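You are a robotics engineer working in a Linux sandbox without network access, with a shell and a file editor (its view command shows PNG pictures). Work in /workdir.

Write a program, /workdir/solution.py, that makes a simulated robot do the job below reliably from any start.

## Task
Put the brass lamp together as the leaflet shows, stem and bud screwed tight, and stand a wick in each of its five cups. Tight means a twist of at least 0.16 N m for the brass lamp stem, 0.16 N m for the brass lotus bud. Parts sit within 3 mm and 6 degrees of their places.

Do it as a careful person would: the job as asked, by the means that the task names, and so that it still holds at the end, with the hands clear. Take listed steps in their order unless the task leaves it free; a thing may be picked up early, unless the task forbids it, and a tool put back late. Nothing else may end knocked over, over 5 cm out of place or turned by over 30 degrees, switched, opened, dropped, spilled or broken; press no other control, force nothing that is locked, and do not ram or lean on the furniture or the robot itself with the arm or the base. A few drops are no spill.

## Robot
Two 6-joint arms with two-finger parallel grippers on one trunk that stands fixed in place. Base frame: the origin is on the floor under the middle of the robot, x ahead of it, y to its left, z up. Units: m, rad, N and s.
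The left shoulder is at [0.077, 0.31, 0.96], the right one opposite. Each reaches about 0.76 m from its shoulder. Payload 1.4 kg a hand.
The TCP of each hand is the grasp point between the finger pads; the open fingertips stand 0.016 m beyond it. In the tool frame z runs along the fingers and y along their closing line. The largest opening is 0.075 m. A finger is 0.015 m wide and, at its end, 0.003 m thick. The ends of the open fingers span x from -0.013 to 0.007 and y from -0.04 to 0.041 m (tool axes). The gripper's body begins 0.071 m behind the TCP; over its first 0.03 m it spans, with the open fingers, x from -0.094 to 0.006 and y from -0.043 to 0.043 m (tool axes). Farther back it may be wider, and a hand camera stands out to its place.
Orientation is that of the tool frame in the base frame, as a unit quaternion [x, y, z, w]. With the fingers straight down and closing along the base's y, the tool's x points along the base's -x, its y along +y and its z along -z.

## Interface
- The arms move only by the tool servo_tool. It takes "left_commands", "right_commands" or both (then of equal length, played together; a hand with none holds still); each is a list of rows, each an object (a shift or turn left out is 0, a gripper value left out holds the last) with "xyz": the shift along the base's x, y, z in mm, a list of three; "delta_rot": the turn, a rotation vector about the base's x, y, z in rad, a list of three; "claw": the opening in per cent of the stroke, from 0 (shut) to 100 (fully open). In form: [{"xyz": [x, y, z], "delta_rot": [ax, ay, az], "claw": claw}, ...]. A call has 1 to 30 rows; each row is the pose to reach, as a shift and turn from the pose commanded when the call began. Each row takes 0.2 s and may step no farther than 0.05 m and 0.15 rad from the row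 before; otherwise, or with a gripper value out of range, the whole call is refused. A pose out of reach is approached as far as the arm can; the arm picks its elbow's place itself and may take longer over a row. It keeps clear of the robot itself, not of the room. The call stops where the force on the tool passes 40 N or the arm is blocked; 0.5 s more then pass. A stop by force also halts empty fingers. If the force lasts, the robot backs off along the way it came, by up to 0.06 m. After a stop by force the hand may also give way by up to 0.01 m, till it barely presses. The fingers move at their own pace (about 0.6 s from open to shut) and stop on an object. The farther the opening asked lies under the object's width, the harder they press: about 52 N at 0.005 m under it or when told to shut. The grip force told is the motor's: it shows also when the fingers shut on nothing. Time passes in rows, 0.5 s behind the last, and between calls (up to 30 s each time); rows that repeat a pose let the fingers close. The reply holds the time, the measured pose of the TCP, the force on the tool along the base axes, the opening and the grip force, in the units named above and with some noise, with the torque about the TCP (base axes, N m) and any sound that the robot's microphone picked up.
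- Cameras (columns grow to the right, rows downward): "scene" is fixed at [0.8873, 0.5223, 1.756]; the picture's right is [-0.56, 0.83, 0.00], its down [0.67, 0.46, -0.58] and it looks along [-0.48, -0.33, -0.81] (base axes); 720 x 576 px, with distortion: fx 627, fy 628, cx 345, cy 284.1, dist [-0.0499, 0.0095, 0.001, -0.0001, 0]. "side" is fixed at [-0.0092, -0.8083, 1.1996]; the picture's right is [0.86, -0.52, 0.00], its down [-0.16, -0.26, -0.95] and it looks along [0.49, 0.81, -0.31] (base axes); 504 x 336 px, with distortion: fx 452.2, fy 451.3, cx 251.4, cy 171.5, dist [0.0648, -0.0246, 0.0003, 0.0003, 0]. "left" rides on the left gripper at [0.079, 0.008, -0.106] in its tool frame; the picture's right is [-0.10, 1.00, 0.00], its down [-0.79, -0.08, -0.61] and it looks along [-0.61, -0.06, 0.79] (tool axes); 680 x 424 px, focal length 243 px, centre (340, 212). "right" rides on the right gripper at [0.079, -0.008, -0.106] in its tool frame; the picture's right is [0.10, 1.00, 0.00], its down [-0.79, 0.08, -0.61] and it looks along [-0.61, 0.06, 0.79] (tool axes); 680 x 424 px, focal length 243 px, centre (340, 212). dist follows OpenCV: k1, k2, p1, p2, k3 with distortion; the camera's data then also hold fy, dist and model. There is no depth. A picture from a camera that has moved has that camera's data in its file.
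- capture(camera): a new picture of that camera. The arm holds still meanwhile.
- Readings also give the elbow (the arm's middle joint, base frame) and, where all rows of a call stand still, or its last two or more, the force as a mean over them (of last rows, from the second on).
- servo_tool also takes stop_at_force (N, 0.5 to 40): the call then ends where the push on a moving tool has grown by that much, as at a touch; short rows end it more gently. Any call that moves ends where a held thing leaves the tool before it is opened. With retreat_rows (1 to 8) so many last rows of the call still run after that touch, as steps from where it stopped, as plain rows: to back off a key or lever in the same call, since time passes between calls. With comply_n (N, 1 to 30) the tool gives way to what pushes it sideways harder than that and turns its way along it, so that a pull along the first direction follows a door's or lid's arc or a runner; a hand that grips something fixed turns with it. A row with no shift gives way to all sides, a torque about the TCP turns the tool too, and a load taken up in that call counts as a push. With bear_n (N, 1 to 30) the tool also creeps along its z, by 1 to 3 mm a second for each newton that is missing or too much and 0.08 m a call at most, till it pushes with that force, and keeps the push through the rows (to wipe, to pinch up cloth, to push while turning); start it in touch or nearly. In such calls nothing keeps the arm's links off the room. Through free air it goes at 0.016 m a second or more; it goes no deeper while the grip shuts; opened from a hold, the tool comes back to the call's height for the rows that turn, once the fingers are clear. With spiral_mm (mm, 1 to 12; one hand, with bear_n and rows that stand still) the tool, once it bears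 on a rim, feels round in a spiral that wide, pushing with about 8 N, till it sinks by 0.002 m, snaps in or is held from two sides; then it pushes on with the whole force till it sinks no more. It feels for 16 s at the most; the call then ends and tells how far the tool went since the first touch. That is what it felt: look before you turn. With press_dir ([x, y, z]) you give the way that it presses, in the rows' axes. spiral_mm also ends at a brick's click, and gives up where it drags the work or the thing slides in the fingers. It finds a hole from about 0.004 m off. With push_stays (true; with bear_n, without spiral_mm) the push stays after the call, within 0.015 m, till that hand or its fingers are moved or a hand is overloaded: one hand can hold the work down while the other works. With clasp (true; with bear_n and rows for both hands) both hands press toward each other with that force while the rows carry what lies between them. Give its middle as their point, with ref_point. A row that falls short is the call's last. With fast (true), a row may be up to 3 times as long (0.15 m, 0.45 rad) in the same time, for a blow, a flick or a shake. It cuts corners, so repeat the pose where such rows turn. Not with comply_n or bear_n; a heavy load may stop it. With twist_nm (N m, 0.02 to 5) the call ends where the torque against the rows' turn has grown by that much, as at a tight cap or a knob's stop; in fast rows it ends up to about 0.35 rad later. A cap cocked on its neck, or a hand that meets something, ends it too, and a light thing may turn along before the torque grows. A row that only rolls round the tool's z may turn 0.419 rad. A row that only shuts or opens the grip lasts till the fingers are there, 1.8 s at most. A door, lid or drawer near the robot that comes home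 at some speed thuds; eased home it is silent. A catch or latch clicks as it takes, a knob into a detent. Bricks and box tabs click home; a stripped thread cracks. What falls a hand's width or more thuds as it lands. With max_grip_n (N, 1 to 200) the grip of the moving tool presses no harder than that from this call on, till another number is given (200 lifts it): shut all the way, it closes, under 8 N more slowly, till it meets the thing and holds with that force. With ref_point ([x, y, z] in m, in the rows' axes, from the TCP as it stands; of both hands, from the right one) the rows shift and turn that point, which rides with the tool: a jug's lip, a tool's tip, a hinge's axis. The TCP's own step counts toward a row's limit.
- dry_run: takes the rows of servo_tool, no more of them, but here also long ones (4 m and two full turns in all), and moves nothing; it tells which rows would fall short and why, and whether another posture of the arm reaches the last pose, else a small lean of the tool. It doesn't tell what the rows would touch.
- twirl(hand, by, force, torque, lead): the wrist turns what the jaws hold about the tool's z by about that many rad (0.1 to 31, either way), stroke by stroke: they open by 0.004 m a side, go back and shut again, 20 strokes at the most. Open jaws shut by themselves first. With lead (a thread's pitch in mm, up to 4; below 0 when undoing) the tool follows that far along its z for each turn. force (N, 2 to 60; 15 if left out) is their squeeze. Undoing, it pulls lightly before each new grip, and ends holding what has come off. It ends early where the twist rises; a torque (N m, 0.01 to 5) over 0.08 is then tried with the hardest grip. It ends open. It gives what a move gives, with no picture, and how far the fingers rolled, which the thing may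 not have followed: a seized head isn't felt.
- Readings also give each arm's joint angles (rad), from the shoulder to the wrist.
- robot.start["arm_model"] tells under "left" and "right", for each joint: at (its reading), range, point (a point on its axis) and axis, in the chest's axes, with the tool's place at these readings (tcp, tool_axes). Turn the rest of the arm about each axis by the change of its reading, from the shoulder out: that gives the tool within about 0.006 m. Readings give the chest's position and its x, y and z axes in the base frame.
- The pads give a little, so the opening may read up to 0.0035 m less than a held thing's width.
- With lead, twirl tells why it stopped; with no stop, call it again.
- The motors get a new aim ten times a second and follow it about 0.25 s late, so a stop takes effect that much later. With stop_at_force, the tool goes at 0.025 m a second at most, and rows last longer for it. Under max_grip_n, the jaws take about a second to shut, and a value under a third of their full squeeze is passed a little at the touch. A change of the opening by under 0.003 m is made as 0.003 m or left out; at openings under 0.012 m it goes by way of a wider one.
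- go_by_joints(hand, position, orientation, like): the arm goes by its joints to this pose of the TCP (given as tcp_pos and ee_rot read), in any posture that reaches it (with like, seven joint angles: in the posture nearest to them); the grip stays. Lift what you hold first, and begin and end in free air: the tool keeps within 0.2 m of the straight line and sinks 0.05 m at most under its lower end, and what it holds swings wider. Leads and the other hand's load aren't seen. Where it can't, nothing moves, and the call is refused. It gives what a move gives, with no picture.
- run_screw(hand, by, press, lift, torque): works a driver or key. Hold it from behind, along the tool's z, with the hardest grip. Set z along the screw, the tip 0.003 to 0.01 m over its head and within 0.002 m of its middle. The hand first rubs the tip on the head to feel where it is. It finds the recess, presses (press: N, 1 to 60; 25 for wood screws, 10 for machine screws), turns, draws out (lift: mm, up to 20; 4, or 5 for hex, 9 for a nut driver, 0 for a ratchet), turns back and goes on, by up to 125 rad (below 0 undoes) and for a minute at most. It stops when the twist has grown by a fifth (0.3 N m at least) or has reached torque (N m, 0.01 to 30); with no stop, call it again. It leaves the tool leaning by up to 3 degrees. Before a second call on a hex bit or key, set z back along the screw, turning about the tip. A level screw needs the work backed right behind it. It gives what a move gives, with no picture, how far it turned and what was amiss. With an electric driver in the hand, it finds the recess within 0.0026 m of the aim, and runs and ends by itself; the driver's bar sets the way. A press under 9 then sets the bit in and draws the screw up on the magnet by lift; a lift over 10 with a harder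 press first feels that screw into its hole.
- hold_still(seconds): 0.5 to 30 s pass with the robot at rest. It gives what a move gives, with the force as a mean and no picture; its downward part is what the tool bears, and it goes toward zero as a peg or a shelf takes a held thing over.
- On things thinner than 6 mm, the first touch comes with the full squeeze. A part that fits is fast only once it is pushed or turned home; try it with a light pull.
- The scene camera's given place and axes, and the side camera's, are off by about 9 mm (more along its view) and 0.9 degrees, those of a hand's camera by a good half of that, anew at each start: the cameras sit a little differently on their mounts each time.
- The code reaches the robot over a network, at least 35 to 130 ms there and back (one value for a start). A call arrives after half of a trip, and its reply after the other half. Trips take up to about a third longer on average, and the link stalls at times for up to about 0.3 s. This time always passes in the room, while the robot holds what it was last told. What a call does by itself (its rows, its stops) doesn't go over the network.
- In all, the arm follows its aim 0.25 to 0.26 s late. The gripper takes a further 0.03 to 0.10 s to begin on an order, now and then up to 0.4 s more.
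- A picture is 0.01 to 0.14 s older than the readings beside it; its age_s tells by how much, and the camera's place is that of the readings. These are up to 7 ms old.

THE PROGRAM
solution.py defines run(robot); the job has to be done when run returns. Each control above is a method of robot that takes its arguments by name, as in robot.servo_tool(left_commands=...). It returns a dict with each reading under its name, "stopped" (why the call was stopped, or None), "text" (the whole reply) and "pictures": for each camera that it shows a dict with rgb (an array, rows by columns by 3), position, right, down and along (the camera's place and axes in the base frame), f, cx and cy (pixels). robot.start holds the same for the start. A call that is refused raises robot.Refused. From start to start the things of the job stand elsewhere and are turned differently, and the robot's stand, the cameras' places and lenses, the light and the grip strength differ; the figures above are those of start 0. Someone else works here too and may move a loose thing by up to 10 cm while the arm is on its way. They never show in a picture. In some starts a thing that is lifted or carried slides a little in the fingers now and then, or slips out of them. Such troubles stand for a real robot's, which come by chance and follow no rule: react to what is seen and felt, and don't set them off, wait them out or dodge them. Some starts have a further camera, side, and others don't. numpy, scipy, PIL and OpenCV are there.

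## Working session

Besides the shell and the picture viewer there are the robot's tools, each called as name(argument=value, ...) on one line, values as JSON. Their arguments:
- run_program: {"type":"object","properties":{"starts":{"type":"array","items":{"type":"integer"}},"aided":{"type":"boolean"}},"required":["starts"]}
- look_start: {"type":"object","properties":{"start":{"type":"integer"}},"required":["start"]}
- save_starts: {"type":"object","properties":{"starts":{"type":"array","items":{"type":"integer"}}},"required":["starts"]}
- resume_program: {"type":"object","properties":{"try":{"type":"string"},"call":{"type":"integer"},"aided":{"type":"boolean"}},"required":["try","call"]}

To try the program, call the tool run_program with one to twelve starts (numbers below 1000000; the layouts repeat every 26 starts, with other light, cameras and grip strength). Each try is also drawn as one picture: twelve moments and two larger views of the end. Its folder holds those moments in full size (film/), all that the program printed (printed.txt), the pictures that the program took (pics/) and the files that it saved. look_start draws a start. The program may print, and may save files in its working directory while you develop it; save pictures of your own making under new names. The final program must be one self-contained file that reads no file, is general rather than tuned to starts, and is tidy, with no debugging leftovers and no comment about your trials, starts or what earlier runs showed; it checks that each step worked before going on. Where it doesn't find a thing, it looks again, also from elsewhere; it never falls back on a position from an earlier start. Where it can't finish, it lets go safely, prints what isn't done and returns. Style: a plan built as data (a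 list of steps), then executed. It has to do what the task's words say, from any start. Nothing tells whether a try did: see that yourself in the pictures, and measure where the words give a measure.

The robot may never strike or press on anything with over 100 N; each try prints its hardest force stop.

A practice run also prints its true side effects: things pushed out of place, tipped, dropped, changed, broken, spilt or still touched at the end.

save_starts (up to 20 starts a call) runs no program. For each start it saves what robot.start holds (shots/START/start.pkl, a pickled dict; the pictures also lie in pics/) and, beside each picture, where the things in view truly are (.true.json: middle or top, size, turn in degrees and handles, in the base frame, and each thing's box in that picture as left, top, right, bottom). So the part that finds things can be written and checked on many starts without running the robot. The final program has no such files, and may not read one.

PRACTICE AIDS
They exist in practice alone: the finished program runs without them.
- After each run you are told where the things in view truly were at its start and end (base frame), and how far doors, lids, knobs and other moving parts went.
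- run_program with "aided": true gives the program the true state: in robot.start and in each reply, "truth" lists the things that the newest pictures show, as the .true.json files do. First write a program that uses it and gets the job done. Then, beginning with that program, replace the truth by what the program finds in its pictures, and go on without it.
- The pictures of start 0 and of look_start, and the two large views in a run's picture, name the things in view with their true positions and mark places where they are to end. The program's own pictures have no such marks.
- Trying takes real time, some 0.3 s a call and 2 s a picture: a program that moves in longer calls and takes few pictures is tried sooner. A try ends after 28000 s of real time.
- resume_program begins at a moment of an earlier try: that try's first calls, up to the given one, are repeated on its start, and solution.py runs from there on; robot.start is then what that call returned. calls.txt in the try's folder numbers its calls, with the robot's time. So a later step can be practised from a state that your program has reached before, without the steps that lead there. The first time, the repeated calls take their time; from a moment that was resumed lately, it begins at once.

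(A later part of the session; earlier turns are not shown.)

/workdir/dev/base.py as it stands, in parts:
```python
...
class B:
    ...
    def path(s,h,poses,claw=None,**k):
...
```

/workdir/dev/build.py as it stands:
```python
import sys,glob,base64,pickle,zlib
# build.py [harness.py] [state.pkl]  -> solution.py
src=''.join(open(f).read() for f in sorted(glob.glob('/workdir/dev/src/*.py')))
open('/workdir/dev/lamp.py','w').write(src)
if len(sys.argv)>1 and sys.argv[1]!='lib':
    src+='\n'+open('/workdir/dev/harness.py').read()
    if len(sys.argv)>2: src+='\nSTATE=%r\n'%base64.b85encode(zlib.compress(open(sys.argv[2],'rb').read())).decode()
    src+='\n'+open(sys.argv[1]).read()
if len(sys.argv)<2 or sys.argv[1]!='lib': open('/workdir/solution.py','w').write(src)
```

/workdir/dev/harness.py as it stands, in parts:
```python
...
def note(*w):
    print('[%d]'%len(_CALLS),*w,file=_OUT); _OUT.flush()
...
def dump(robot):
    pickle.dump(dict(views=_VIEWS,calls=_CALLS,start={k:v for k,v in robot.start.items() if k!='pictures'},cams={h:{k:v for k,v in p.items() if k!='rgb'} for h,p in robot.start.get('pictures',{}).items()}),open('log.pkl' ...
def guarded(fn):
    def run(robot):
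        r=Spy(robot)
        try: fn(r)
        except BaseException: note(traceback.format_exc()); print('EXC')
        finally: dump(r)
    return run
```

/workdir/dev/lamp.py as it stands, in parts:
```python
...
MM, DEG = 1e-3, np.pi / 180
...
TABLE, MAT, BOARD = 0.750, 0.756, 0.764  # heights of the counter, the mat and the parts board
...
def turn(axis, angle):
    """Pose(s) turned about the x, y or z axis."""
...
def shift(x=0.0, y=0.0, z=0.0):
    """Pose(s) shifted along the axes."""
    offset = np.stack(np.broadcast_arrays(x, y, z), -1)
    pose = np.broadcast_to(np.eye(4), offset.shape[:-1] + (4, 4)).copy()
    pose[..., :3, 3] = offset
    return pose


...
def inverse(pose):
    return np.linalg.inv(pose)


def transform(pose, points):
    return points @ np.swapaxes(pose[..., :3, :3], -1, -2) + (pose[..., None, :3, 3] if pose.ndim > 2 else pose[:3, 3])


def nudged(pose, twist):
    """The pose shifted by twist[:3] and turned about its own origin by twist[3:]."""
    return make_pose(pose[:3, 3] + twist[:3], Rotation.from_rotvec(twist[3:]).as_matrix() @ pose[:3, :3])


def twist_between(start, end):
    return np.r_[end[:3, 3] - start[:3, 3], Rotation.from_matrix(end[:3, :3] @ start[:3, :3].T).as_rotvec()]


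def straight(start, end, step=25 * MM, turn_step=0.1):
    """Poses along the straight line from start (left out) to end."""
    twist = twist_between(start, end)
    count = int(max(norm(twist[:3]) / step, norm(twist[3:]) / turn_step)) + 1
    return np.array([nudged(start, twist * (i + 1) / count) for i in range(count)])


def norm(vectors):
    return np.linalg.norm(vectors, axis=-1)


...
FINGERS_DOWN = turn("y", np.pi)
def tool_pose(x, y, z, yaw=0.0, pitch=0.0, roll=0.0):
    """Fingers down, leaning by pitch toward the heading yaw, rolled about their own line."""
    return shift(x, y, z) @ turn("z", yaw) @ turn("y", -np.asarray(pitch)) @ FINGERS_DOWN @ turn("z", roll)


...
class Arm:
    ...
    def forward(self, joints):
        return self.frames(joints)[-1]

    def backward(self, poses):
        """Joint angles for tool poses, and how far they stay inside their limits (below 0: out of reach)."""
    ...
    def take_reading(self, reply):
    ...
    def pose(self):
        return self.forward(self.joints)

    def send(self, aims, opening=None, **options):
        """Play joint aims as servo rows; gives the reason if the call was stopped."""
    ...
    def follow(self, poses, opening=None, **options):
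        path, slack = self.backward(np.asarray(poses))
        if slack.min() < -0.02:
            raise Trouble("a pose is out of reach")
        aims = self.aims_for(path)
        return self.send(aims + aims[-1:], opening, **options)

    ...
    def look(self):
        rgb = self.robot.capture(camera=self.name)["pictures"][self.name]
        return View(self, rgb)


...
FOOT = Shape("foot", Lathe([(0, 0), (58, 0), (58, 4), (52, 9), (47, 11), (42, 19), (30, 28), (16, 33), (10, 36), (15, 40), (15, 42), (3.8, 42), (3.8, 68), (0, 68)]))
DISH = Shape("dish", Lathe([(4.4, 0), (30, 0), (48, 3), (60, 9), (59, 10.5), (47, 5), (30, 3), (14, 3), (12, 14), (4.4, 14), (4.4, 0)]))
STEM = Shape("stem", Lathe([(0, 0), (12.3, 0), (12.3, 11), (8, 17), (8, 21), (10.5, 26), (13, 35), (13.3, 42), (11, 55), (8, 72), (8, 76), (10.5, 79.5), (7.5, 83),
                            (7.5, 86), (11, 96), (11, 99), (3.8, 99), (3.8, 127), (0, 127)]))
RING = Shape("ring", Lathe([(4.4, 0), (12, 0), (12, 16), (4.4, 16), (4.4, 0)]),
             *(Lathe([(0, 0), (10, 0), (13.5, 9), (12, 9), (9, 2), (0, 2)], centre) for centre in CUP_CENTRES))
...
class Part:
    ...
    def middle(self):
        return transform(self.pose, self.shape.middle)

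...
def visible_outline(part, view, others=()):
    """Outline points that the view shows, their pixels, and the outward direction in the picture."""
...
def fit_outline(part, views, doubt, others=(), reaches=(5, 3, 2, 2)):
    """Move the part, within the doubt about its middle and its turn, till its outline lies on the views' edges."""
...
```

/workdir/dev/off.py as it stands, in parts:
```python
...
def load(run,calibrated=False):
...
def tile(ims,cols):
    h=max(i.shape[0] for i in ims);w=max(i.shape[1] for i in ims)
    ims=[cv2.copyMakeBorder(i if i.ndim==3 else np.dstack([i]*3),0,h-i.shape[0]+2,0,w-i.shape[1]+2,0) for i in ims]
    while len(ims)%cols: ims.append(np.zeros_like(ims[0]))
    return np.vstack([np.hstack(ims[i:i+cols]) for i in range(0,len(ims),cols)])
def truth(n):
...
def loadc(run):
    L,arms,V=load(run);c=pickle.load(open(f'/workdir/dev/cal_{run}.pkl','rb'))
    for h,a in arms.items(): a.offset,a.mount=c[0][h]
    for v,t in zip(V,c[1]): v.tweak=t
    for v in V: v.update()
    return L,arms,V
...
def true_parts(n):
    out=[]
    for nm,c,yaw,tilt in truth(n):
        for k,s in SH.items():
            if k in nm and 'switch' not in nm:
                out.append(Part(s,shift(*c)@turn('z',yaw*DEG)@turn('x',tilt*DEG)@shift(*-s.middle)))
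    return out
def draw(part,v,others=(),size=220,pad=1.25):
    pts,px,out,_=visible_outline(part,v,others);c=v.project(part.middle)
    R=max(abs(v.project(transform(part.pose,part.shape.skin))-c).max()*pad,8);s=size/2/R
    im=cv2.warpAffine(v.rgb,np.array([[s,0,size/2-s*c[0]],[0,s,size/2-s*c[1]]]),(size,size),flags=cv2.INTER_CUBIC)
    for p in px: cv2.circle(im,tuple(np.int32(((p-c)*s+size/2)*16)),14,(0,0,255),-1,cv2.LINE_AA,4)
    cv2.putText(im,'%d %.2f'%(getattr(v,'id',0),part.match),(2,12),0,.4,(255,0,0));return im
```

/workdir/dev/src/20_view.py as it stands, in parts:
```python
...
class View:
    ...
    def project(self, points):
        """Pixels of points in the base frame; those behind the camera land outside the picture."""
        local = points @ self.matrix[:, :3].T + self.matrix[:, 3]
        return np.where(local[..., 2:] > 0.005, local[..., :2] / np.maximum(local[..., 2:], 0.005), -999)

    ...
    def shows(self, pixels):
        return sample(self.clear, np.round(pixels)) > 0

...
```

```bash
cd /workdir && cat dev/vs_truth.py dev/x_close.py dev/cal2.py; awk '/^== (8|9) /{p=1;print;next} /^==/{p=0} p' layouts.txt; cat runs/007_start8/calls.txt | cut -c1-110 | tail -22; ls runs/007_start8
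```

```text
from off import *
def one(run):
    L,arms,V=loadc(run);V=V[:17];P=true_parts(num(run));out=[];ims=[]
    for p in P:
        if p.tilt>.01: continue
        c0=p.middle.copy()
        vs=[v for v in V if v.shows(v.project(c0)) and norm(v.eye-c0)<.45]
        if p.shape is RING:
            tr=[Part(RING,p.pose@turn('z',a*DEG)) for a in(0,18,36,54)]
            for q in tr: fit_outline(q,vs,[.01,.01,.01,.002,.002,.2],reaches=(6,4,2))
            p.pose=max(tr,key=lambda q:q.match).pose
        fit_outline(p,vs,[.01,.01,.01,.002,.002,.2],reaches=(8,6,4,3,2,2))
        out.append((p.shape.name,c0,(p.middle-c0)/MM if p.shape is not RING else np.full(3,np.nan),p.match))
        if p.shape.brass: ims.append(draw(p,min(vs,key=lambda v:norm(v.eye-c0)/(visible_outline(p,v)[3]+.01)),size=330))
    return out,ims
if __name__=='__main__':
    from multiprocessing import Pool
    R=Pool(2).map(one,RUNS)
    for run,(o,_) in zip(RUNS,R): print(run[9:],' '.join('%s%s%.1f'%(n[0],e.round(1),m) for n,c,e,m in o if n in('foot','dish','stem')),'wicks',np.median([e for n,c,e,m in o if n=='wick'],0).round(1),np.round([m for n,c,e,m in o if n=='wick'],1))
    for k in('foot','dish','stem','wick'):
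        E=np.array([e for o,_ in R for n,c,e,m in o if n==k]);print(k,np.median(E,0),E.std(0))
    save('a',tile(R[0][1]+R[12][1]+R[4][1],4))
SURVEY = {  # x, y, z, heading, lean, roll
    "right": [(0.33, -0.47, 0.97, -0.3, 0.3, 0.0), (0.37, -0.45, 0.88, 0.2, 0.25, 0.0), (0.28, -0.30, 1.04, 0.0, 0.6, 0.0),
              (0.40, -0.30, 0.96, 0.0, 0.1, 1.2), (0.52, -0.27, 0.95, 0.0, 0.25, 0.0), (0.43, -0.17, 0.98, 1.0, 0.35, 0.0),
              (0.27, -0.17, 0.95, 0.1, 0.05, 0.0), (0.38, -0.08, 0.96, 0.6, 0.15, -1.1), (0.47, -0.08, 0.955, 0.1, 0.3, 0.0),
              (0.35, 0.06, 0.97, 0.8, 0.3, 0.0)],
    "left": [(0.27, 0.28, 1.06, -0.1, 0.6, 0.0), (0.42, 0.2, 1.06, -0.2, 0.5, 0.0), (0.30, 0.10, 0.96, -0.2, 0.1, 0.0),
             (0.38, 0.06, 0.96, -0.6, 0.15, 1.1), (0.46, 0.05, 0.96, -0.1, 0.3, 0.0), (0.38, -0.03, 0.98, -1.2, 0.4, 0.0),
             (0.33, -0.04, 0.95, -0.8, 0.15, -0.9)]}

CLOSE=[(0.475,-0.27,0.83,90,55),(0.475,-0.27,0.875,90,60),(0.413,-0.285,0.80,100,45),(0.374,-0.28,0.795,90,45),(0.36,-0.20,0.82,57,35),(0.385,-0.13,0.83,0,0),(0.41,-0.01,0.83,20,6),(0.36,-0.055,0.82,28,45),(0.35,0.12,0.81,41,48),(0.385,0.15,0.85,41,28)]
def main(robot):
    arms={h:Arm(robot,h) for h in('left','right')}
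    go=lambda a,T:a.follow(straight(a.pose,T,.04,.13))
    park=lambda a:go(a,tool_pose(.22,.36*a.side,1.0,0,.1))
    park(arms['right']);V=[]
    for h in('left','right'):
        a=arms[h]
        for s in SURVEY[h]:
            go(a,tool_pose(*s));V.append(a.look())
        if h=='left': park(a)
    t=_time.time();calibrate(list(arms.values()),V);note('cal',_time.time()-t)
    for x,y,z,yaw,p in CLOSE:
        T=tool_pose(x,y,z,yaw*DEG,p*DEG);H=tool_pose(x,y,.97,yaw*DEG,p*DEG) if p>20 else tool_pose(x,y,.93,yaw*DEG,p*DEG)
        go(a,H);go(a,T);e=twist_between(a.pose,T)*1000;n=len(_CALLS);a.settle(T);note(e,twist_between(a.pose,T)*1000,len(_CALLS)-n);a.look();go(a,H)
    go(a,tool_pose(.36,-.16,1.02,75*DEG,55*DEG))
    l=arms['left']
    for roll in(0,-1.57,1.57):
        go(l,tool_pose(.36,.03,.97,0,0,roll));l.look();a.look()
    go(l,tool_pose(.36,.03,.98,-1.2,1.,0));l.look();a.look()
run=guarded(main)
from off import *
def one(run):
    L,arms,V=load(run);V=V[:17];nom={h:a.mount.copy() for h,a in arms.items()};log=[];lamp.note=lambda *w:log.append(w)
    t=time.time();F,M,W=calibrate(list(arms.values()),V);sd=np.sqrt(np.diag(np.linalg.inv(W)))
    o='%s %.0fs %s %s %s'%(run[9:],time.time()-t,log[15][2:],log[20][2:],log[-1][2:])
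    o=o.replace('np.int64','')
    for k,(h,a) in enumerate(arms.items()):
        m=twist_between(nom[h],a.mount);o+='\n    %s %s %s sd %s %s'%((a.offset/DEG).round(2),(m[:3]/MM).round(1),(m[3:]/DEG).round(2),(sd[12*k+2:12*k+4]/DEG).round(2),(sd[12*k+6:12*k+9]/MM).round(1))
    pickle.dump(({h:(a.offset,a.mount) for h,a in arms.items()},[v.tweak for v in V],M[1],F[1]),open(f'/workdir/dev/cal_{run}.pkl','wb'))
    return o
if __name__=='__main__':
    from multiprocessing import Pool
    for o in Pool(2).map(one,sys.argv[1:] or RUNS): print(o)
== 8 [0.6972, -0.4301, 1.7442] True
   brass drip dish        (0.445, -0.01, 0.771) [0.12, 0.12, 0.014] -90.0 0 [0.764, 0.778]
   brass lamp foot        (0.419, 0.18, 0.784) [0.116, 0.116, 0.068] 116.0 0 [0.75, 0.818]
   brass lamp stem        (0.475, -0.21, 0.827) [0.027, 0.027, 0.127] -90.0 0 [0.764, 0.891]
   brass lotus bud        (0.413, -0.226, 0.777) [0.027, 0.027, 0.053] 22.0 90 [0.761, 0.793]
   carousel switch        (0.624, -0.429, 0.802) None None None None
   cotton wick            (0.265, -0.141, 0.756) [0.015, 0.015, 0.031] 91.0 94 [0.746, 0.767]
   cotton wick            (0.344, -0.02, 0.779) [0.015, 0.015, 0.031] -144.0 0 [0.764, 0.795]
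   cotton wick            (0.374, -0.24, 0.779) [0.015, 0.015, 0.031] -162.0 0 [0.764, 0.795]
   cotton wick            (0.493, -0.134, 0.779) [0.015, 0.015, 0.031] -36.0 0 [0.764, 0.795]
   cotton wick            (0.525, -0.041, 0.768) [0.015, 0.015, 0.031] -89.0 31 [0.751, 0.785]
   five-cup lamp ring     (0.405, -0.13, 0.772) [0.114, 0.111, 0.016] -90.0 0 [0.764, 0.78]
   lamp parts board       (0.405, -0.095, 0.762) [0.31, 0.23, 0.025] -90.0 0 [0.75, 0.775]
   lights switch          (0.625, -0.476, 0.802) None None None None
   speed dial             (0.625, -0.543, 0.813) None None None None
   sponge                 (0.35, -0.59, 0.766) None None None None
   yellow sari doll       (0.642, 0.051, 0.841) [0.085, 0.075, 0.17] 90.0 0 [0.756, 0.926]
== 9 [0.8684, -0.4455, 1.7771] True
   brass drip dish        (0.604, -0.075, 0.771) [0.12, 0.12, 0.014] 176.0 0 [0.764, 0.778]
   brass lamp foot        (0.5, 0.096, 0.784) [0.116, 0.116, 0.068] 41.0 0 [0.75, 0.818]
   brass lamp stem        (0.575, -0.31, 0.827) [0.027, 0.027, 0.127] -90.0 0 [0.764, 0.891]
   brass lotus bud        (0.479, -0.027, 0.763) [0.027, 0.027, 0.053] 102.0 96 [0.742, 0.783]
   cotton wick            (0.361, -0.21, 0.756) [0.015, 0.015, 0.031] 76.0 99 [0.744, 0.768]
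   cotton wick            (0.379, -0.342, 0.766) [0.015, 0.015, 0.031] 88.0 0 [0.75, 0.781]
   cotton wick            (0.461, -0.107, 0.779) [0.015, 0.015, 0.031] -143.0 0 [0.764, 0.795]
   cotton wick            (0.507, -0.141, 0.779) [0.015, 0.015, 0.031] 110.0 0 [0.764, 0.795]
   cotton wick            (0.625, -0.336, 0.768) [0.015, 0.015, 0.031] 74.0 37 [0.75, 0.786]
   five-cup lamp ring     (0.505, -0.23, 0.772) [0.114, 0.111, 0.016] -90.0 0 [0.764, 0.78]
   lamp parts board       (0.505, -0.195, 0.762) [0.31, 0.23, 0.025] -90.0 0 [0.75, 0.775]
   sponge                 (0.45, -0.69, 0.766) None None None None
25 36.5 s servo_tool
26 36.6 s capture
27 39.2 s servo_tool
28 39.3 s capture
29 41.8 s servo_tool
30 41.9 s capture
31 45.5 s servo_tool
32 45.6 s capture
33 49.2 s servo_tool
34 49.3 s capture
35 51.6 s servo_tool
36 51.6 s capture
37 53.9 s servo_tool
38 56.5 s servo_tool
39 58.1 s servo_tool
40 58.2 s capture
41 60.0 s servo_tool
42 60.1 s capture
43 62.0 s servo_tool
44 62.0 s capture
45 63.9 s servo_tool
46 64.0 s capture
calls.txt
film
film.png
log.pkl
out.txt
pics
printed.txt
solution.py
```

```bash
cd /workdir && cat dev/glob5.py; grep -E "lamp foot|parts board|lamp stem|^==" layouts.txt | cut -c1-52 | paste - - - - 2>/dev/null | head -0; python3 - <<'E'
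import sys;sys.path.insert(0,'dev')
from off import *
for n in range(26):
    t=truth(n);g=lambda k:[x for x in t if k in x[0]]
    print(n,*['%s(%.2f,%.2f)'%(k[:4],*g(k)[0][1][:2]) for k in('foot','dish','ring','stem','bud') if g(k)],'|',*['(%.2f,%.2f%s)'%(*w[1][:2],' L%d'%w[3] if w[3]>5 else '') for w in g('wick')])
E
```

```text
from off import *
import os
data=pickle.load(open('fing_data.pkl','rb'));g,Ms=pickle.load(open('fing_fit.pkl','rb'))
runs=[d['run'] for d in data[::2]]
P=[]
for r,run in enumerate(runs):
    L,arms,V=load(run);V=V[:17];cal,tw,M,F=pickle.load(open(f'cal_{run}.pkl','rb'))
    for h,a in arms.items(): a.offset,a.mount=cal[h]
    rows=[]
    for v,t in zip(V,tw):
        v.tweak=t;a=v.arm;v.update()
        rep=[c[2] for c in L['calls'][:v.call] if c[0]=='servo_tool'][-1];a.take_reading(rep);mot=a.motors.copy()
        sag=a.sag(mot);play=v.reading-mot-sag
        old=lamp.SAG;lamp.SAG=np.ones(6);tau=a.sag(mot);lamp.SAG=old
        c=v.camera;J=a.jacobian(v.joints,c[:3,3]);fr=a.frames(v.joints)
        G=np.zeros((6,8))
        for k,(f,ax) in enumerate(((0,0),(0,2),(1,2),(2,0),(2,2),(3,2),(5,0),(5,2))): G[:3,k]=fr[f][:3,ax]
        E=np.concatenate([np.vstack([np.cross(f[:3,:3].T,c[:3,3]-f[:3,3]).T,f[:3,:3]]) for f in [shift(*a.base)]+fr[:5]],1);Tt=np.concatenate([np.vstack([f[:3,:3],np.zeros((3,3))]) for f in [shift(*a.base)]+fr[:5]],1)
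        AX=np.array([f[:3,k] for f,k in zip(fr,JOINT_AXES)]);CM=np.cross(fr[6][:3,:3].T,-UP)@AX.T*[[1],[a.side],[1]];rows.append(dict(CM=CM,side=a.side,E=E,Tt=Tt,k=int(a.name=='right'),J=J,R=linalg.block_diag(*[v.tool[:3,:3]]*2),tau=tau,play=play/PLAY,G=G,tw=t,q=mot))
    cameras=np.array([v.camera for v in V]);S=0;gv=0
    for misses,X in((feature_misses,F),(counter_misses,M)):
        pairs=X[:,:2].astype(int);eyes=cameras[pairs,:3,3];rays=np.einsum("nkij,nkj->nki",cameras[pairs,:3,:3],X[:,2:8].reshape(-1,2,3))
        miss=misses(eyes,rays)/X[:,8:];slope=np.zeros(miss.shape+(102,))
        for k,nd in enumerate(1e-6*np.eye(12).reshape(12,2,6)): slope[np.arange(len(X)),:,6*pairs[:,k//6]+k%6]=(misses(eyes+nd[:,:3],rays+np.cross(nd[:,3:],rays))/X[:,8:]-miss)/1e-6
        tr=np.repeat(.5/(1+(norm(miss)/2.5)**2)**2,miss.shape[1]);slope=slope.reshape(-1,102);S=S+(slope.T*tr)@slope;gv=gv+slope.T@(tr*miss.ravel())
    P.append(dict(rows=rows,S=S,g=gv,off=[cal[h][0] for h in arms],dm=[twist_between(Ms[2*r+k],cal[h][1]) for k,h in enumerate(arms)]))


def fit(name,glob,extra=lambda r:np.zeros((6,1)),tw=.045):
    Hs=0;bs=0;cost=0;keep=[];G=glob(P[0]['rows'][0]).shape[1]
    for p in P:
        m=extra(p['rows'][0]).shape[1];k=12+m;n=G+2*k+102;D=np.zeros((17,6,n));d0=np.zeros((17,6))
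        for i,r in enumerate(p['rows']):
            o=G+k*r['k'];J=r['J']
            D[i,:,:G]=glob(r);D[i,:,o:o+k]=np.c_[J*2*DEG,r['R']*np.r_[np.array([.3,.4,.3])*MM,np.array([.2,.3,.3])*DEG],extra(r)];D[i,:,G+2*k+6*i:G+6+2*k+6*i]=J*tw*DEG
            d0[i]=-J@(r['tw']+p['off'][r['k']])-r['R']@p['dm'][r['k']]
        D=D.reshape(-1,n);d0=d0.ravel();W=np.r_[np.zeros(G),np.ones(n-G)];S=p['S']*.4;g=p['g']*.4
        H=D.T@S@D+np.diag(W);b=D.T@(S@d0+g);c=d0@S@d0+2*g@d0
        Hi=np.linalg.inv(H[G:,G:]);Hs=Hs+H[:G,:G]-H[:G,G:]@Hi@H[G:,:G];bs=bs+b[:G]-H[:G,G:]@Hi@b[G:]
        cost+=c-b[G:]@Hi@b[G:]+np.linalg.slogdet(H[G:,G:])[1];keep.append((Hi,H,b))
    x=-np.linalg.solve(Hs+np.eye(G),bs);cost+=bs@x
    X=np.array([-Hi@(b[G:]+H[G:,:G]@x) for Hi,H,b in keep])
    print(name,'cost %.0f'%cost,'tw',(X[:,2*k:].reshape(-1,6).std(0)*tw).round(3),'sag',(SAG/DEG+x[:6]).round(2),'\n    ',x[6:].round(2),'off',(X[:,:2*k].reshape(-1,k)[:,:6].mean(0)*2).round(2))
sag=lambda r:r['J']*r['tau']*DEG
com=lambda r:np.concatenate([r['J'][:,3:]*r['CM'][k,3:] for k in range(3)],1)*.3*DEG
tilt=lambda r:r['E'][:,:2]*[r['side'],1]*DEG
fit('sag',sag)
fit('com',lambda r:np.c_[sag(r),com(r)])
fit('tilt',lambda r:np.c_[sag(r),tilt(r),r['E'][:,:1]*DEG])
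fit('both',lambda r:np.c_[sag(r),tilt(r),com(r)])
fit('gain',lambda r:np.c_[sag(r),r['J']*r['q']*.01])
fit('gain+tilt',lambda r:np.c_[sag(r),tilt(r),r['J']*r['q']*.01])
fit('geom+tilt',lambda r:np.c_[sag(r),tilt(r),r['G']*MM])
fit('play+tilt',lambda r:np.c_[sag(r),tilt(r),r['J']*r['play']*.1*DEG])
0 foot(0.55,0.17) dish(0.59,-0.01) ring(0.56,-0.13) stem(0.62,-0.21) bud(0.47,-0.12) | (0.43,-0.20) (0.46,-0.26) (0.46,0.03) (0.50,0.05) (0.55,-0.24)
1 foot(0.46,0.23) dish(0.45,0.04) ring(0.41,-0.08) stem(0.47,-0.16) bud(0.50,-0.10) | (0.28,-0.17) (0.29,0.12) (0.34,0.10) (0.36,-0.00) (0.40,-0.22 L94)
2 foot(0.43,0.25) dish(0.47,0.06) ring(0.41,-0.08) stem(0.47,-0.16) bud(0.54,-0.12) | (0.34,0.12) (0.35,-0.21) (0.38,0.07) (0.38,-0.23 L99) (0.44,-0.16)
3 foot(0.44,0.07) dish(0.49,-0.11) ring(0.45,-0.23) stem(0.52,-0.31) bud(0.58,-0.29) | (0.31,-0.11 L91) (0.36,-0.24) (0.39,-0.15) (0.40,-0.10) (0.57,-0.23)
4 foot(0.42,0.22) dish(0.49,0.00) ring(0.44,-0.12) stem(0.51,-0.20) bud(0.57,-0.18) | (0.31,0.00 L91) (0.34,-0.24) (0.34,-0.13) (0.40,0.03) (0.43,-0.26 L91)
5 foot(0.39,0.30) dish(0.46,0.13) ring(0.41,-0.01) stem(0.47,-0.10) bud(0.38,-0.12) | (0.30,0.14) (0.31,0.00) (0.31,0.08) (0.50,0.01) (0.50,-0.14)
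6 foot(0.53,0.20) dish(0.55,-0.03) ring(0.50,-0.14) stem(0.56,-0.23) bud(0.52,-0.24) | (0.40,-0.23) (0.44,-0.03) (0.46,-0.00) (0.63,-0.17 L73) (0.63,-0.13 L71)
7 foot(0.47,0.23) dish(0.48,0.06) ring(0.46,-0.08) stem(0.53,-0.16) bud(0.47,-0.20) | (0.37,0.12) (0.38,-0.21) (0.56,-0.10) (0.59,-0.20 L58) (0.59,0.06 L75)
8 foot(0.42,0.18) dish(0.45,-0.01) ring(0.41,-0.13) stem(0.47,-0.21) bud(0.41,-0.23) | (0.27,-0.14 L94) (0.34,-0.02) (0.37,-0.24) (0.49,-0.13) (0.53,-0.04 L31)
9 foot(0.50,0.10) dish(0.60,-0.07) ring(0.51,-0.23) stem(0.57,-0.31) bud(0.48,-0.03) | (0.36,-0.21 L99) (0.38,-0.34) (0.46,-0.11) (0.51,-0.14) (0.62,-0.34 L37)
10 foot(0.42,0.14) dish(0.44,-0.06) ring(0.40,-0.18) stem(0.47,-0.26) bud(0.32,-0.28) | (0.26,0.01 L94) (0.30,-0.23) (0.35,-0.08) (0.51,-0.15) (0.53,-0.02 L23)
11 foot(0.47,0.16) dish(0.50,-0.07) ring(0.47,-0.19) stem(0.54,-0.27) bud(0.42,-0.27) | (0.32,-0.17 L91) (0.35,-0.30) (0.41,-0.10) (0.49,-0.29) (0.58,-0.20)
12 foot(0.53,0.13) dish(0.58,-0.04) ring(0.48,-0.27) stem(0.57,-0.26) bud(0.39,-0.25) | (0.36,-0.12 L99) (0.38,-0.01) (0.47,-0.10) (0.61,-0.21) (0.61,-0.27)
13 foot(0.43,0.12) dish(0.50,-0.04) ring(0.45,-0.16) stem(0.52,-0.24) bud(0.43,-0.32) | (0.31,-0.15 L94) (0.36,-0.20) (0.37,-0.04) (0.41,-0.03) (0.55,-0.18)
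14 foot(0.53,0.29) dish(0.55,0.09) ring(0.51,-0.04) stem(0.59,-0.11) bud(0.43,-0.14) | (0.42,0.07) (0.45,0.09) (0.45,0.14) (0.56,0.17) (0.65,-0.01 L94)
15 foot(0.56,0.22) dish(0.53,0.02) ring(0.51,-0.13) stem(0.57,-0.21) bud(0.41,-0.17) | (0.38,-0.09) (0.40,-0.13) (0.41,0.00) (0.44,-0.23) (0.63,-0.09 L26)
16 foot(0.39,0.18) dish(0.42,0.01) ring(0.40,-0.14) stem(0.47,-0.21) bud(0.33,-0.24) | (0.26,-0.07 L94) (0.28,-0.14) (0.39,-0.28 L91) (0.51,-0.13) (0.53,0.01)
17 foot(0.52,0.33) dish(0.47,0.10) ring(0.45,-0.04) stem(0.52,-0.13) bud(0.41,0.17) | (0.31,-0.12 L94) (0.37,-0.03) (0.39,-0.19 L94) (0.47,-0.13) (0.58,-0.11 L60)
18 foot(0.47,0.11) dish(0.45,-0.06) ring(0.41,-0.18) stem(0.47,-0.26) bud(0.54,-0.24) | (0.26,-0.00 L94) (0.35,0.02) (0.43,-0.28) (0.52,-0.20) (0.53,-0.10 L31)
19 foot(0.43,0.23) dish(0.45,0.04) ring(0.41,-0.08) stem(0.47,-0.16) bud(0.45,-0.26) | (0.26,0.06 L91) (0.29,0.04) (0.41,-0.18) (0.49,-0.06) (0.53,-0.13 L22)
20 foot(0.52,0.10) dish(0.49,-0.09) ring(0.46,-0.21) stem(0.54,-0.29) bud(0.55,-0.23) | (0.35,-0.21) (0.38,-0.07) (0.39,-0.32) (0.53,-0.34) (0.59,-0.19 L91)
21 foot(0.49,0.17) dish(0.48,-0.04) ring(0.46,-0.18) stem(0.53,-0.26) bud(0.57,-0.25) | (0.31,-0.13 L94) (0.35,-0.04) (0.48,-0.29) (0.54,-0.18) (0.56,-0.31)
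22 foot(0.54,0.14) dish(0.59,-0.06) ring(0.56,-0.18) stem(0.62,-0.26) bud(0.60,-0.33) | (0.45,-0.24) (0.45,-0.00) (0.50,-0.32 L91) (0.53,-0.26) (0.57,0.02)
23 foot(0.39,0.14) dish(0.43,-0.02) ring(0.41,-0.18) stem(0.48,-0.26) bud(0.51,-0.13) | (0.28,-0.22 L91) (0.29,0.01) (0.31,-0.16) (0.33,-0.30) (0.34,-0.11)
24 foot(0.46,0.17) dish(0.50,-0.00) ring(0.46,-0.12) stem(0.53,-0.20) bud(0.47,-0.23) | (0.33,-0.17) (0.39,0.06) (0.40,-0.27 L99) (0.54,-0.25) (0.60,-0.21 L94)
25 foot(0.48,0.28) dish(0.43,0.04) ring(0.40,-0.08) stem(0.48,-0.15) bud(0.30,-0.14) | (0.26,0.00 L94) (0.30,-0.19) (0.33,0.09) (0.34,-0.23 L94) (0.49,-0.05)
```

```bash
cd /workdir/dev && cat >> harness.py <<'E'
_POINTS={}
class _P(pickle.Pickler):
    def persistent_id(s,o):
        if isinstance(o,(Spy,)) or type(o).__name__=='Fake': return 'robot'
        if isinstance(o,Shape): return o.name
        if isinstance(o,View): return 'view'
    def reducer_override(s,o):
        if isinstance(o,type) and globals().get(o.__name__) is o: return (eval,('_G[%r]'%o.__name__,))
        return NotImplemented
def freeze(state):
    import io;b=io.BytesIO();_P(b).dump(state);return b.getvalue()
def thaw(blob,robot):
    import io,builtins;builtins._G=globals()
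    u=pickle.Unpickler(io.BytesIO(blob));u.persistent_load=lambda k:robot if k=='robot' else None if k=='view' else globals()[k.upper()]
    return u.load()
def restore(robot): return thaw(zlib.decompress(base64.b85decode(STATE)),robot)
def checkpoint(name,state):
    note('checkpoint',name);open('state_%s_%d.pkl'%(name,len(_CALLS)),'wb').write(freeze(state))
E
cat >> off.py <<'E'
def hz():
    src=open('/workdir/dev/harness.py').read();src=src[src.index('_POINTS={}'):];g=vars(lamp);g['Spy']=Fake;g['pickle']=pickle;exec(src,g);return g['freeze'],g['thaw']
E
cat > mk8.py <<'E'
from off import *
L,arms,V=loadc('007_start8');V=V[:17];P=true_parts(8)
for p in P:
    c0=p.middle.copy();vs=[v for v in V if v.shows(v.project(c0)) and norm(v.eye-c0)<.45]
    if p.shape is RING:
        tr=[Part(RING,p.pose@turn('z',a*DEG)) for a in(0,18,36,54)]
        for q in tr: fit_outline(q,vs,[.01,.01,.01,.002,.002,.2],reaches=(6,4,2))
        p.pose=max(tr,key=lambda q:q.match).pose
    t=.002 if p.tilt<.01 else .1
    fit_outline(p,vs,[.01,.01,.01,t,t,.2],reaches=(8,6,4,3,2,2));print(p.shape.name,p.pose[:3,3],p.pose[:3,2],(p.middle-c0)/MM,p.match)
# replay the calls to recover aims
for a in arms.values(): a.take_reading(L['start']);a.aim=a.motors.copy()
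for n,k,o in L['calls'][:37]:
    for h,a in arms.items():
        if h+'_commands' in k:
            r=k[h+'_commands'][-1];a.aim=a.backward(nudged(a.forward(a.aim),np.r_[np.array(r['xyz'])*MM,r['delta_rot']]))[0];a.take_reading(o)
for a in arms.values(): print((a.aim-a.motors)*1e3)
freeze,thaw=hz();open('s8.pkl','wb').write(freeze((arms,P)))
print(L['calls'][35][2]['text'])
E
python3 build.py lib && python3 mk8.py; head -3 ../runs/007_start8/calls.txt
```

```text
dish [ 0.438 -0.013  0.764] [-0.001 -0.     1.   ] [-7.208 -3.026 -0.037] 0.8965029428751284
foot [0.414 0.178 0.751] [-0.001 -0.005  1.   ] [-4.912 -1.692  1.328] 0.8193117956126721
stem [ 0.469 -0.212  0.762] [0.008 0.003 1.   ] [-5.023 -1.965 -1.636] 0.3792984721730639
bud [ 0.404 -0.203  0.777] [ 0.274 -0.96  -0.063] [-1.383 -2.572 -1.61 ] 0.3065274590150567
wick [ 0.254 -0.144  0.758] [0.995 0.096 0.023] [ 4.316 -1.274  2.737] 0.6052375354318249
wick [ 0.336 -0.022  0.765] [0. 0. 1.] [-7.737 -2.299  1.057] 0.8602200495786814
wick [ 0.373 -0.241  0.761] [0. 0. 1.] [-0.727 -0.66  -2.718] 0.4197035817807267
wick [ 0.497 -0.133  0.765] [ 0. -0.  1.] [3.711 1.348 1.081] 0.4513674509373401
wick [ 0.532 -0.04   0.752] [-0.552 -0.135  0.823] [-1.346 -1.015 -3.191] 0.4534491877003486
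ring [ 0.401 -0.133  0.764] [0.004 0.003 1.   ] [-3.553 -2.854  0.14 ] 0.83248328740744
[  5.658  -8.141  -7.794   1.88  -11.179   8.411]
[ -5.386 -11.438  12.258   4.734   7.183  -1.376]
taken
1 1.6 s servo_tool
2 3.6 s servo_tool
3 3.7 s capture
```

```bash
cd /workdir/dev && python3 - <<'E'
s=open('mk8.py').read()
s=s.replace("    fit_outline(p,vs,[.01,.01,.01,t,t,.2],reaches=(8,6,4,3,2,2));",
"""    tr=[Part(p.shape,shift(-.006+dx,-.002+dy)@p.pose@(turn('x',0) if f==0 else shift(*p.shape.middle)@turn('x',np.pi)@shift(*-p.shape.middle))) for dx in(-.004,0,.004) for dy in(-.004,0,.004) for f in((0,1) if p.tilt>1 else (0,))] if p.shape is not RING else [p]
    for q in tr: fit_outline(q,vs,[.01,.01,.01,t,t,.2],reaches=(5,3,2,2))
    q=max(tr,key=lambda q:q.match);p.pose,p.match=q.pose,q.match
    ims+=[draw(p,v,size=200) for v in sorted(vs,key=lambda v:norm(v.eye-c0)/(visible_outline(p,v)[3]+.01))[:3]]
    """).replace("for p in P:","ims=[]\nfor p in P:",1)+"\nsave('a',tile(ims,6))\n"
open('mk8.py','w').write(s)
E
OMP_NUM_THREADS=1 python3 mk8.py
```

```text
dish [ 0.438 -0.013  0.764] [-0.001 -0.     1.   ] [-7.288 -3.026  0.026] 0.9023658397639582
foot [0.414 0.178 0.752] [-0.001 -0.005  1.   ] [-5.22  -1.667  1.618] 0.8254257115284259
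stem [ 0.466 -0.213  0.764] [0.004 0.    1.   ] [-9.101 -3.075  0.001] 0.8194619970158215
bud [ 0.414 -0.254  0.776] [-0.377  0.926  0.008] [-8.832 -3.25  -0.365] 0.9154184859087834
wick [ 0.272 -0.143  0.758] [-0.999 -0.005 -0.04 ] [-8.01  -2.038  1.004] 0.8489254351067914
wick [ 0.336 -0.023  0.764] [-0.  0.  1.] [-7.865 -2.615  0.755] 0.8719536308791658
wick [ 0.365 -0.243  0.765] [-0.  0.  1.] [-9.422 -2.788  1.078] 0.9272356348146963
wick [ 0.484 -0.138  0.764] [0. 0. 1.] [-8.583 -3.671  0.32 ] 0.8792061949798446
wick [ 0.525 -0.045  0.754] [-0.49   0.01   0.871] [-7.839 -3.607 -0.042] 0.8919609906643596
ring [ 0.401 -0.133  0.764] [0.003 0.003 1.   ] [-3.517 -2.788  0.147] 0.8346693207589974
[  5.658  -8.141  -7.794   1.88  -11.179   8.411]
[ -5.386 -11.438  12.258   4.734   7.183  -1.376]
taken
```

View /workdir/v/a.png

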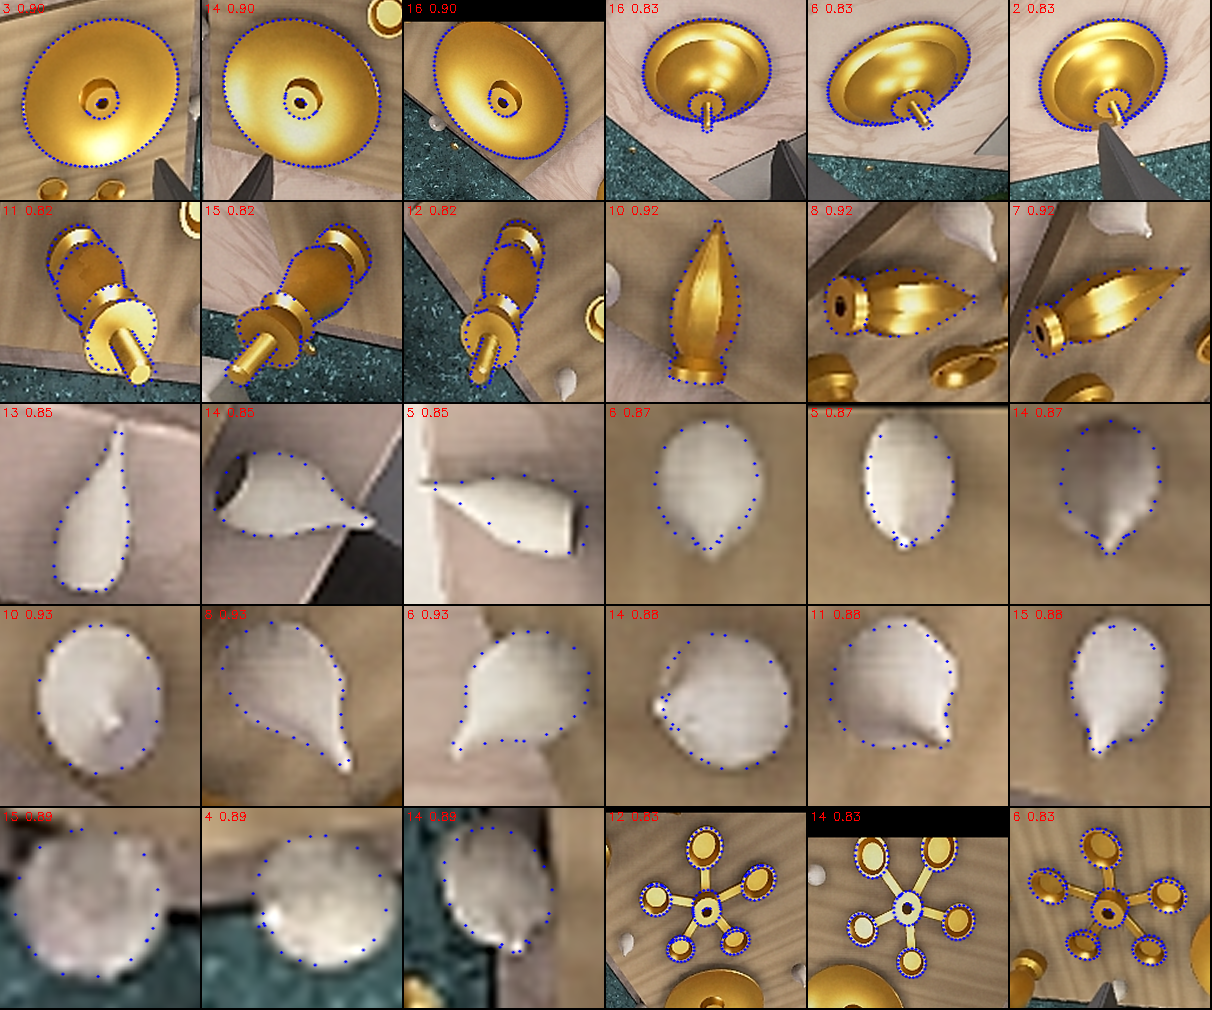

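```bash
cd /workdir/dev && cat > xlib.py <<'E'
def go(a,T,**k): return a.follow(straight(a.pose,T,.04,.13),**k)
def slow(a,T,step=.005,**k): return a.follow(straight(a.pose,T,step,.05),**k)
def gpose(part,h,az,tilt,depth=0): return shift(*transform(part.pose,np.array([0,0,h])))@turn('z',az)@turn('y',-tilt)@FINGERS_DOWN@shift(z=-depth)
def head(a,p): return np.arctan2(*(p[:2]-a.base[:2])[::-1])
def claw(a,w,n=1,**k): a.send([a.aim]*n,w,**k)
def rep(a,tag,T=None):
    note(tag,'pos',a.pose[:3,3],'err',None if T is None else twist_between(T,a.pose)*1e3,'lag',((a.aim-a.motors)*1e3).round(1),'F',a.force,'M',a.moment,'w',a.width,a.reply[a.name+'_grip_force'],a.reply['stopped'],repr(a.reply['text'][:300]))
def settle(a,T,tag='settle'):
    e=twist_between(T,a.pose)*1e3;n=len(_CALLS);a.settle(T);note(tag,e.round(1),'->',(twist_between(T,a.pose)*1e3).round(1),len(_CALLS)-n)
def refit(p,vs,doubt=(.004,.004,.001,.002,.002,.1),others=()):
    b=p.pose.copy();fit_outline(p,vs,doubt,others);note('refit',p.shape.name,(twist_between(b,p.pose)*1e3).round(1),'match %.2f'%p.match,'view',[v.id for v in vs])
def raw(a,name,**k):
    r=getattr(a.robot,name)(**k);a.take_reading(r);a.reply=r;return r
E
cat > x_m1.py <<'E'
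def main(robot):
    arms,P=restore(robot);a=arms['right'];g=lambda s:[p for p in P if p.shape is s][0]
    foot,dish,stem=g(FOOT),g(DISH),g(STEM)
    for p in(foot,dish,stem): p.pose=shift(*p.pose[:3,3])
    az=head(a,foot.middle);G=lambda:gpose(foot,.054,az,35*DEG,.004)
    go(a,shift(z=.08)@G(),opening=.04);v=a.look();refit(foot,[v])
    go(a,shift(z=.025)@G());settle(a,shift(z=.025)@G());v2=a.look();refit(foot,[v,v2]);foot.pose=shift(*foot.pose[:3,3])
    slow(a,G(),.01);settle(a,G());a.look();rep(a,'before grip');claw(a,0);rep(a,'gripped',G())
    grip=inverse(a.pose)@foot.pose;a.look()
    T=shift(z=.16)@G();go(a,T);rep(a,'lifted',T);foot.pose=a.pose@grip;refit(foot,[a.look()],(.003,.003,.003,.1,.1,.1));grip=inverse(a.pose)@foot.pose
    site=shift(.39,-.385,TABLE);T=site@turn('z',az-50*DEG)@shift(z=.054)@turn('y',-35*DEG)@FINGERS_DOWN@shift(z=-.004)
    go(a,shift(z=.17)@T);go(a,shift(z=.02)@T);rep(a,'over site',shift(z=.02)@T)
    for z in(.008,.002,-.002,-.006): slow(a,shift(z=z)@T);rep(a,'down %g'%z,T)
    slow(a,T);claw(a,.04);foot.pose=a.pose@grip;foot.pose=shift(*foot.pose[:2,3],TABLE)
    go(a,shift(z=.05)@T);v=a.look();go(a,tool_pose(.36,-.33,.87,-.6,.3));v2=a.look();refit(foot,[v,v2]);foot.pose=shift(*foot.pose[:3,3])
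    # dish
    go(a,shift(z=.1)@a.pose);az=head(a,dish.middle);G=lambda:gpose(dish,.009,az,20*DEG,.011)
    go(a,shift(z=.19)@G(),opening=.045);go(a,shift(z=.03)@G());refit(dish,[a.look()]);dish.pose=shift(*dish.pose[:3,3])
    slow(a,G(),.01);settle(a,G());a.look();claw(a,0);rep(a,'gripped',G());grip=inverse(a.pose)@dish.pose
    T=shift(z=.17)@G();go(a,T);rep(a,'lifted',T);dish.pose=a.pose@grip;refit(dish,[a.look()],(.003,.003,.003,.1,.1,.1));grip=inverse(a.pose)@dish.pose
    note('grip',grip)
    def over(z,az=0): 
        yaw=np.arctan2(*(inverse(grip)[:2,0]*-1)[::-1]);return foot.pose@shift(z=z)@turn('z',az-yaw)@inverse(grip)
    go(a,over(.19));go(a,shift(0,.07)@over(.09));dish.pose=a.pose@grip;refit(foot,[a.look()],others=[dish]);foot.pose=shift(*foot.pose[:3,3])
    go(a,over(.09));slow(a,over(.073),.01);settle(a,over(.073));a.look()
    checkpoint('dishover',(arms,P,grip))
    for z in(.066,.06,.05,.042,.036): slow(a,over(z));rep(a,'down %g'%z,over(z))
    a.look();slow(a,over(.042));claw(a,.045);go(a,over(.1));dish.pose=foot.pose@shift(z=.042);v=a.look();refit(dish,[v],(.002,.002,.004,.01,.01,.1))
    # stem
    go(a,over(.2));az=head(a,stem.middle);G=lambda:gpose(stem,.094,az,15*DEG,.0)
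    go(a,shift(z=.09)@G(),opening=.05);v=a.look();go(a,shift(z=.045)@G());refit(stem,[v,a.look()]);stem.pose=shift(*stem.pose[:3,3])
    slow(a,G(),.01);settle(a,G());a.look();claw(a,0);rep(a,'gripped',G());grip=inverse(a.pose)@stem.pose
    slow(a,shift(z=.03)@G());rep(a,'lifted');go(a,shift(z=.09)@G());stem.pose=a.pose@grip;refit(stem,[a.look()],(.003,.003,.003,.1,.1,.1));grip=inverse(a.pose)@stem.pose
    go(a,over(.1));slow(a,over(.075),.01);settle(a,over(.075));stem.pose=a.pose@grip;refit(dish,[a.look()],(.002,.002,.001,.01,.01,.1),[stem])
    checkpoint('stemover',(arms,P,grip))
    for z in(.069,.066,.063,.06,.056,.052): slow(a,over(z));rep(a,'down %g'%z,over(z))
    a.look();robot.capture(camera='side')
    checkpoint('stemon',(arms,P,grip))
run=guarded(main)
E
python3 - <<'E'
s=open('/workdir/dev/build.py').read()
s=s.replace("    src+='\\n'+open(sys.argv[1]).read()","    src+='\\n'+open('/workdir/dev/xlib.py').read()+'\\n'+open(sys.argv[1]).read()")
open('/workdir/dev/build.py','w').write(s)
E
python3 build.py x_m1.py s8.pkl && python3 -c "
import sys;sys.path.insert(0,'/workdir');import os;os.chdir('/tmp');import solution as s;print(s.restore(None)[0]['right'].offset)"
```

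```text
[-0.0016 -0.0026  0.0024  0.0278 -0.0125  0.0126]
```

resume_program(try="007_start8", call=36)

```text
start 8: the program ran to its end; ended at 56 s after 5 calls; force stops 0; side effects: none; picture: runs/008_start8/film.png
truly, at the start (base frame, m): brass lamp foot middle [0.419, 0.18, 0.784], turned 116.0 degrees; brass drip dish middle [0.445, -0.01, 0.771], turned -90.0 degrees; five-cup lamp ring middle [0.405, -0.13, 0.772], turned -90.0 degrees; cotton wick middle [0.374, -0.24, 0.779], turned -162.0 degrees; cotton wick middle [0.493, -0.134, 0.779], turned -36.0 degrees; cotton wick middle [0.344, -0.02, 0.779], turned -144.0 degrees; cotton wick middle [0.525, -0.041, 0.768], turned -89.0 degrees; cotton wick middle [0.265, -0.141, 0.756], turned 91.0 degrees; brass lamp stem middle [0.475, -0.21, 0.827], turned -90.0 degrees; brass lotus bud middle [0.413, -0.226, 0.777], turned 22.0 degrees; sponge middle [0.35, -0.59, 0.766]; lamp parts board middle [0.405, -0.095, 0.762], turned -90.0 degrees; yellow sari doll middle [0.642, 0.051, 0.841], turned 90.0 degrees; lights switch middle [0.625, -0.476, 0.802], turned to 24.0 degrees (shut 0.0, open 24.0); carousel switch middle [0.624, -0.429, 0.802], turned to -0.0 degrees (shut 0.0, open 24.0); speed dial middle [0.625, -0.543, 0.813], turned to 60.0 degrees (shut 0.0, open 120.0)
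truly, at the end (base frame, m): brass lamp foot middle [0.419, 0.18, 0.784], turned 116.0 degrees; brass drip dish middle [0.445, -0.01, 0.771], turned -90.0 degrees; five-cup lamp ring middle [0.405, -0.13, 0.772], turned -90.0 degrees; cotton wick middle [0.374, -0.24, 0.779], turned -162.0 degrees; cotton wick middle [0.493, -0.134, 0.779], turned -36.0 degrees; cotton wick middle [0.344, -0.02, 0.779], turned -144.0 degrees; cotton wick middle [0.525, -0.041, 0.768], turned -89.0 degrees; cotton wick middle [0.265, -0.141, 0.756], turned 91.0 degrees; brass lamp stem middle [0.475, -0.21, 0.827], turned -90.0 degrees; brass lotus bud middle [0.413, -0.226, 0.777], turned 22.0 degrees; lamp leaflet middle [0.396, 0.522, 0.883], turned -85.0 degrees; lamp parts board middle [0.405, -0.095, 0.762], turned -90.0 degrees; yellow sari doll middle [0.642, 0.051, 0.841], turned 90.0 degrees; clay dancer figurine middle [0.591, 0.387, 0.823], turned 2.0 degrees; small potted plant middle [0.623, -0.164, 0.825], turned -90.0 degrees; blue-frocked doll rider middle [0.806, 0.109, 0.868], turned to -0.0 degrees (shut -70.0, open 70.0)
truly, parts that move: lights switch turns from 0 (shut) to 24 (open) degrees: 24 at the start, 24 to 24 on the way, 24 at the end; carousel switch turns from 0 (shut) to 24 (open) degrees: -0 at the start, -0 to -0 on the way, -0 at the end; speed dial turns from 0 (shut) to 120 (open) degrees: 60 at the start, 60 to 60 on the way, 60 at the end; blue-frocked doll rider turns from -70 (shut) to 70 (open) degrees: -0 at the start, -0 to -0 on the way, -0 at the end; rose-frocked doll rider turns from -70 (shut) to 70 (open) degrees: -0 at the start, -0 to -0 on the way, -0 at the end; swing switch turns from 0 (shut) to 24 (open) degrees: -0 at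 the start, -0 to -0 on the way, -0 at the end; umbrella switch turns from 0 (shut) to 24 (open) degrees: -0 at the start, -0 to -0 on the way, -0 at the end
EXC
```

```bash
cd /workdir && cat runs/008_start8/out.txt; cat runs/008_start8/calls.txt | tail -7
```

```text
[2] refit foot [ 1.8  1.6 -0.3 -0.2  0.4 66.2] match 0.38 view [0]
[4] Traceback (most recent call last):
  File "solution.py", line 720, in run
    try: fn(r)
         ~~^^^
  File "solution.py", line 765, in main
    go(a,shift(z=.025)@G());settle(a,shift(z=.025)@G());v2=a.look();refit(foot,[v,v2]);foot.pose=shift(*foot.pose[:3,3])
                            ~~~~~~^^^^^^^^^^^^^^^^^^^^^
  File "solution.py", line 753, in settle
    e=twist_between(T,a.pose)*1e3;n=len(_CALLS);a.settle(T);note(tag,e.round(1),'->',(twist_between(T,a.pose)*1e3).round(1),len(_CALLS)-n)
                                                ~~~~~~~~^^^
  File "solution.py", line 269, in settle
    self.send([np.where(way * pushed > 0, self.aim + error, fresh)] * 2)
    ~~~~~~~~~^^^^^^^^^^^^^^^^^^^^^^^^^^^^^^^^^^^^^^^^^^^^^^^^^^^^^^^^^^^
  File "solution.py", line 230, in send
    reply = self.robot.servo_tool(**{self.name + "_commands": rows}, **options)
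  File "solution.py", line 710, in f
    o=getattr(s.r,n)(**k)
           ~~~~~~~~~~~~^^
Refused: row 1 steps farther than a row can; nothing moved

34 49.3 s capture
35 51.6 s servo_tool
36 51.6 s capture
37 52.9 s servo_tool
38 53.0 s capture
39 53.8 s servo_tool
40 55.4 s servo_tool
```

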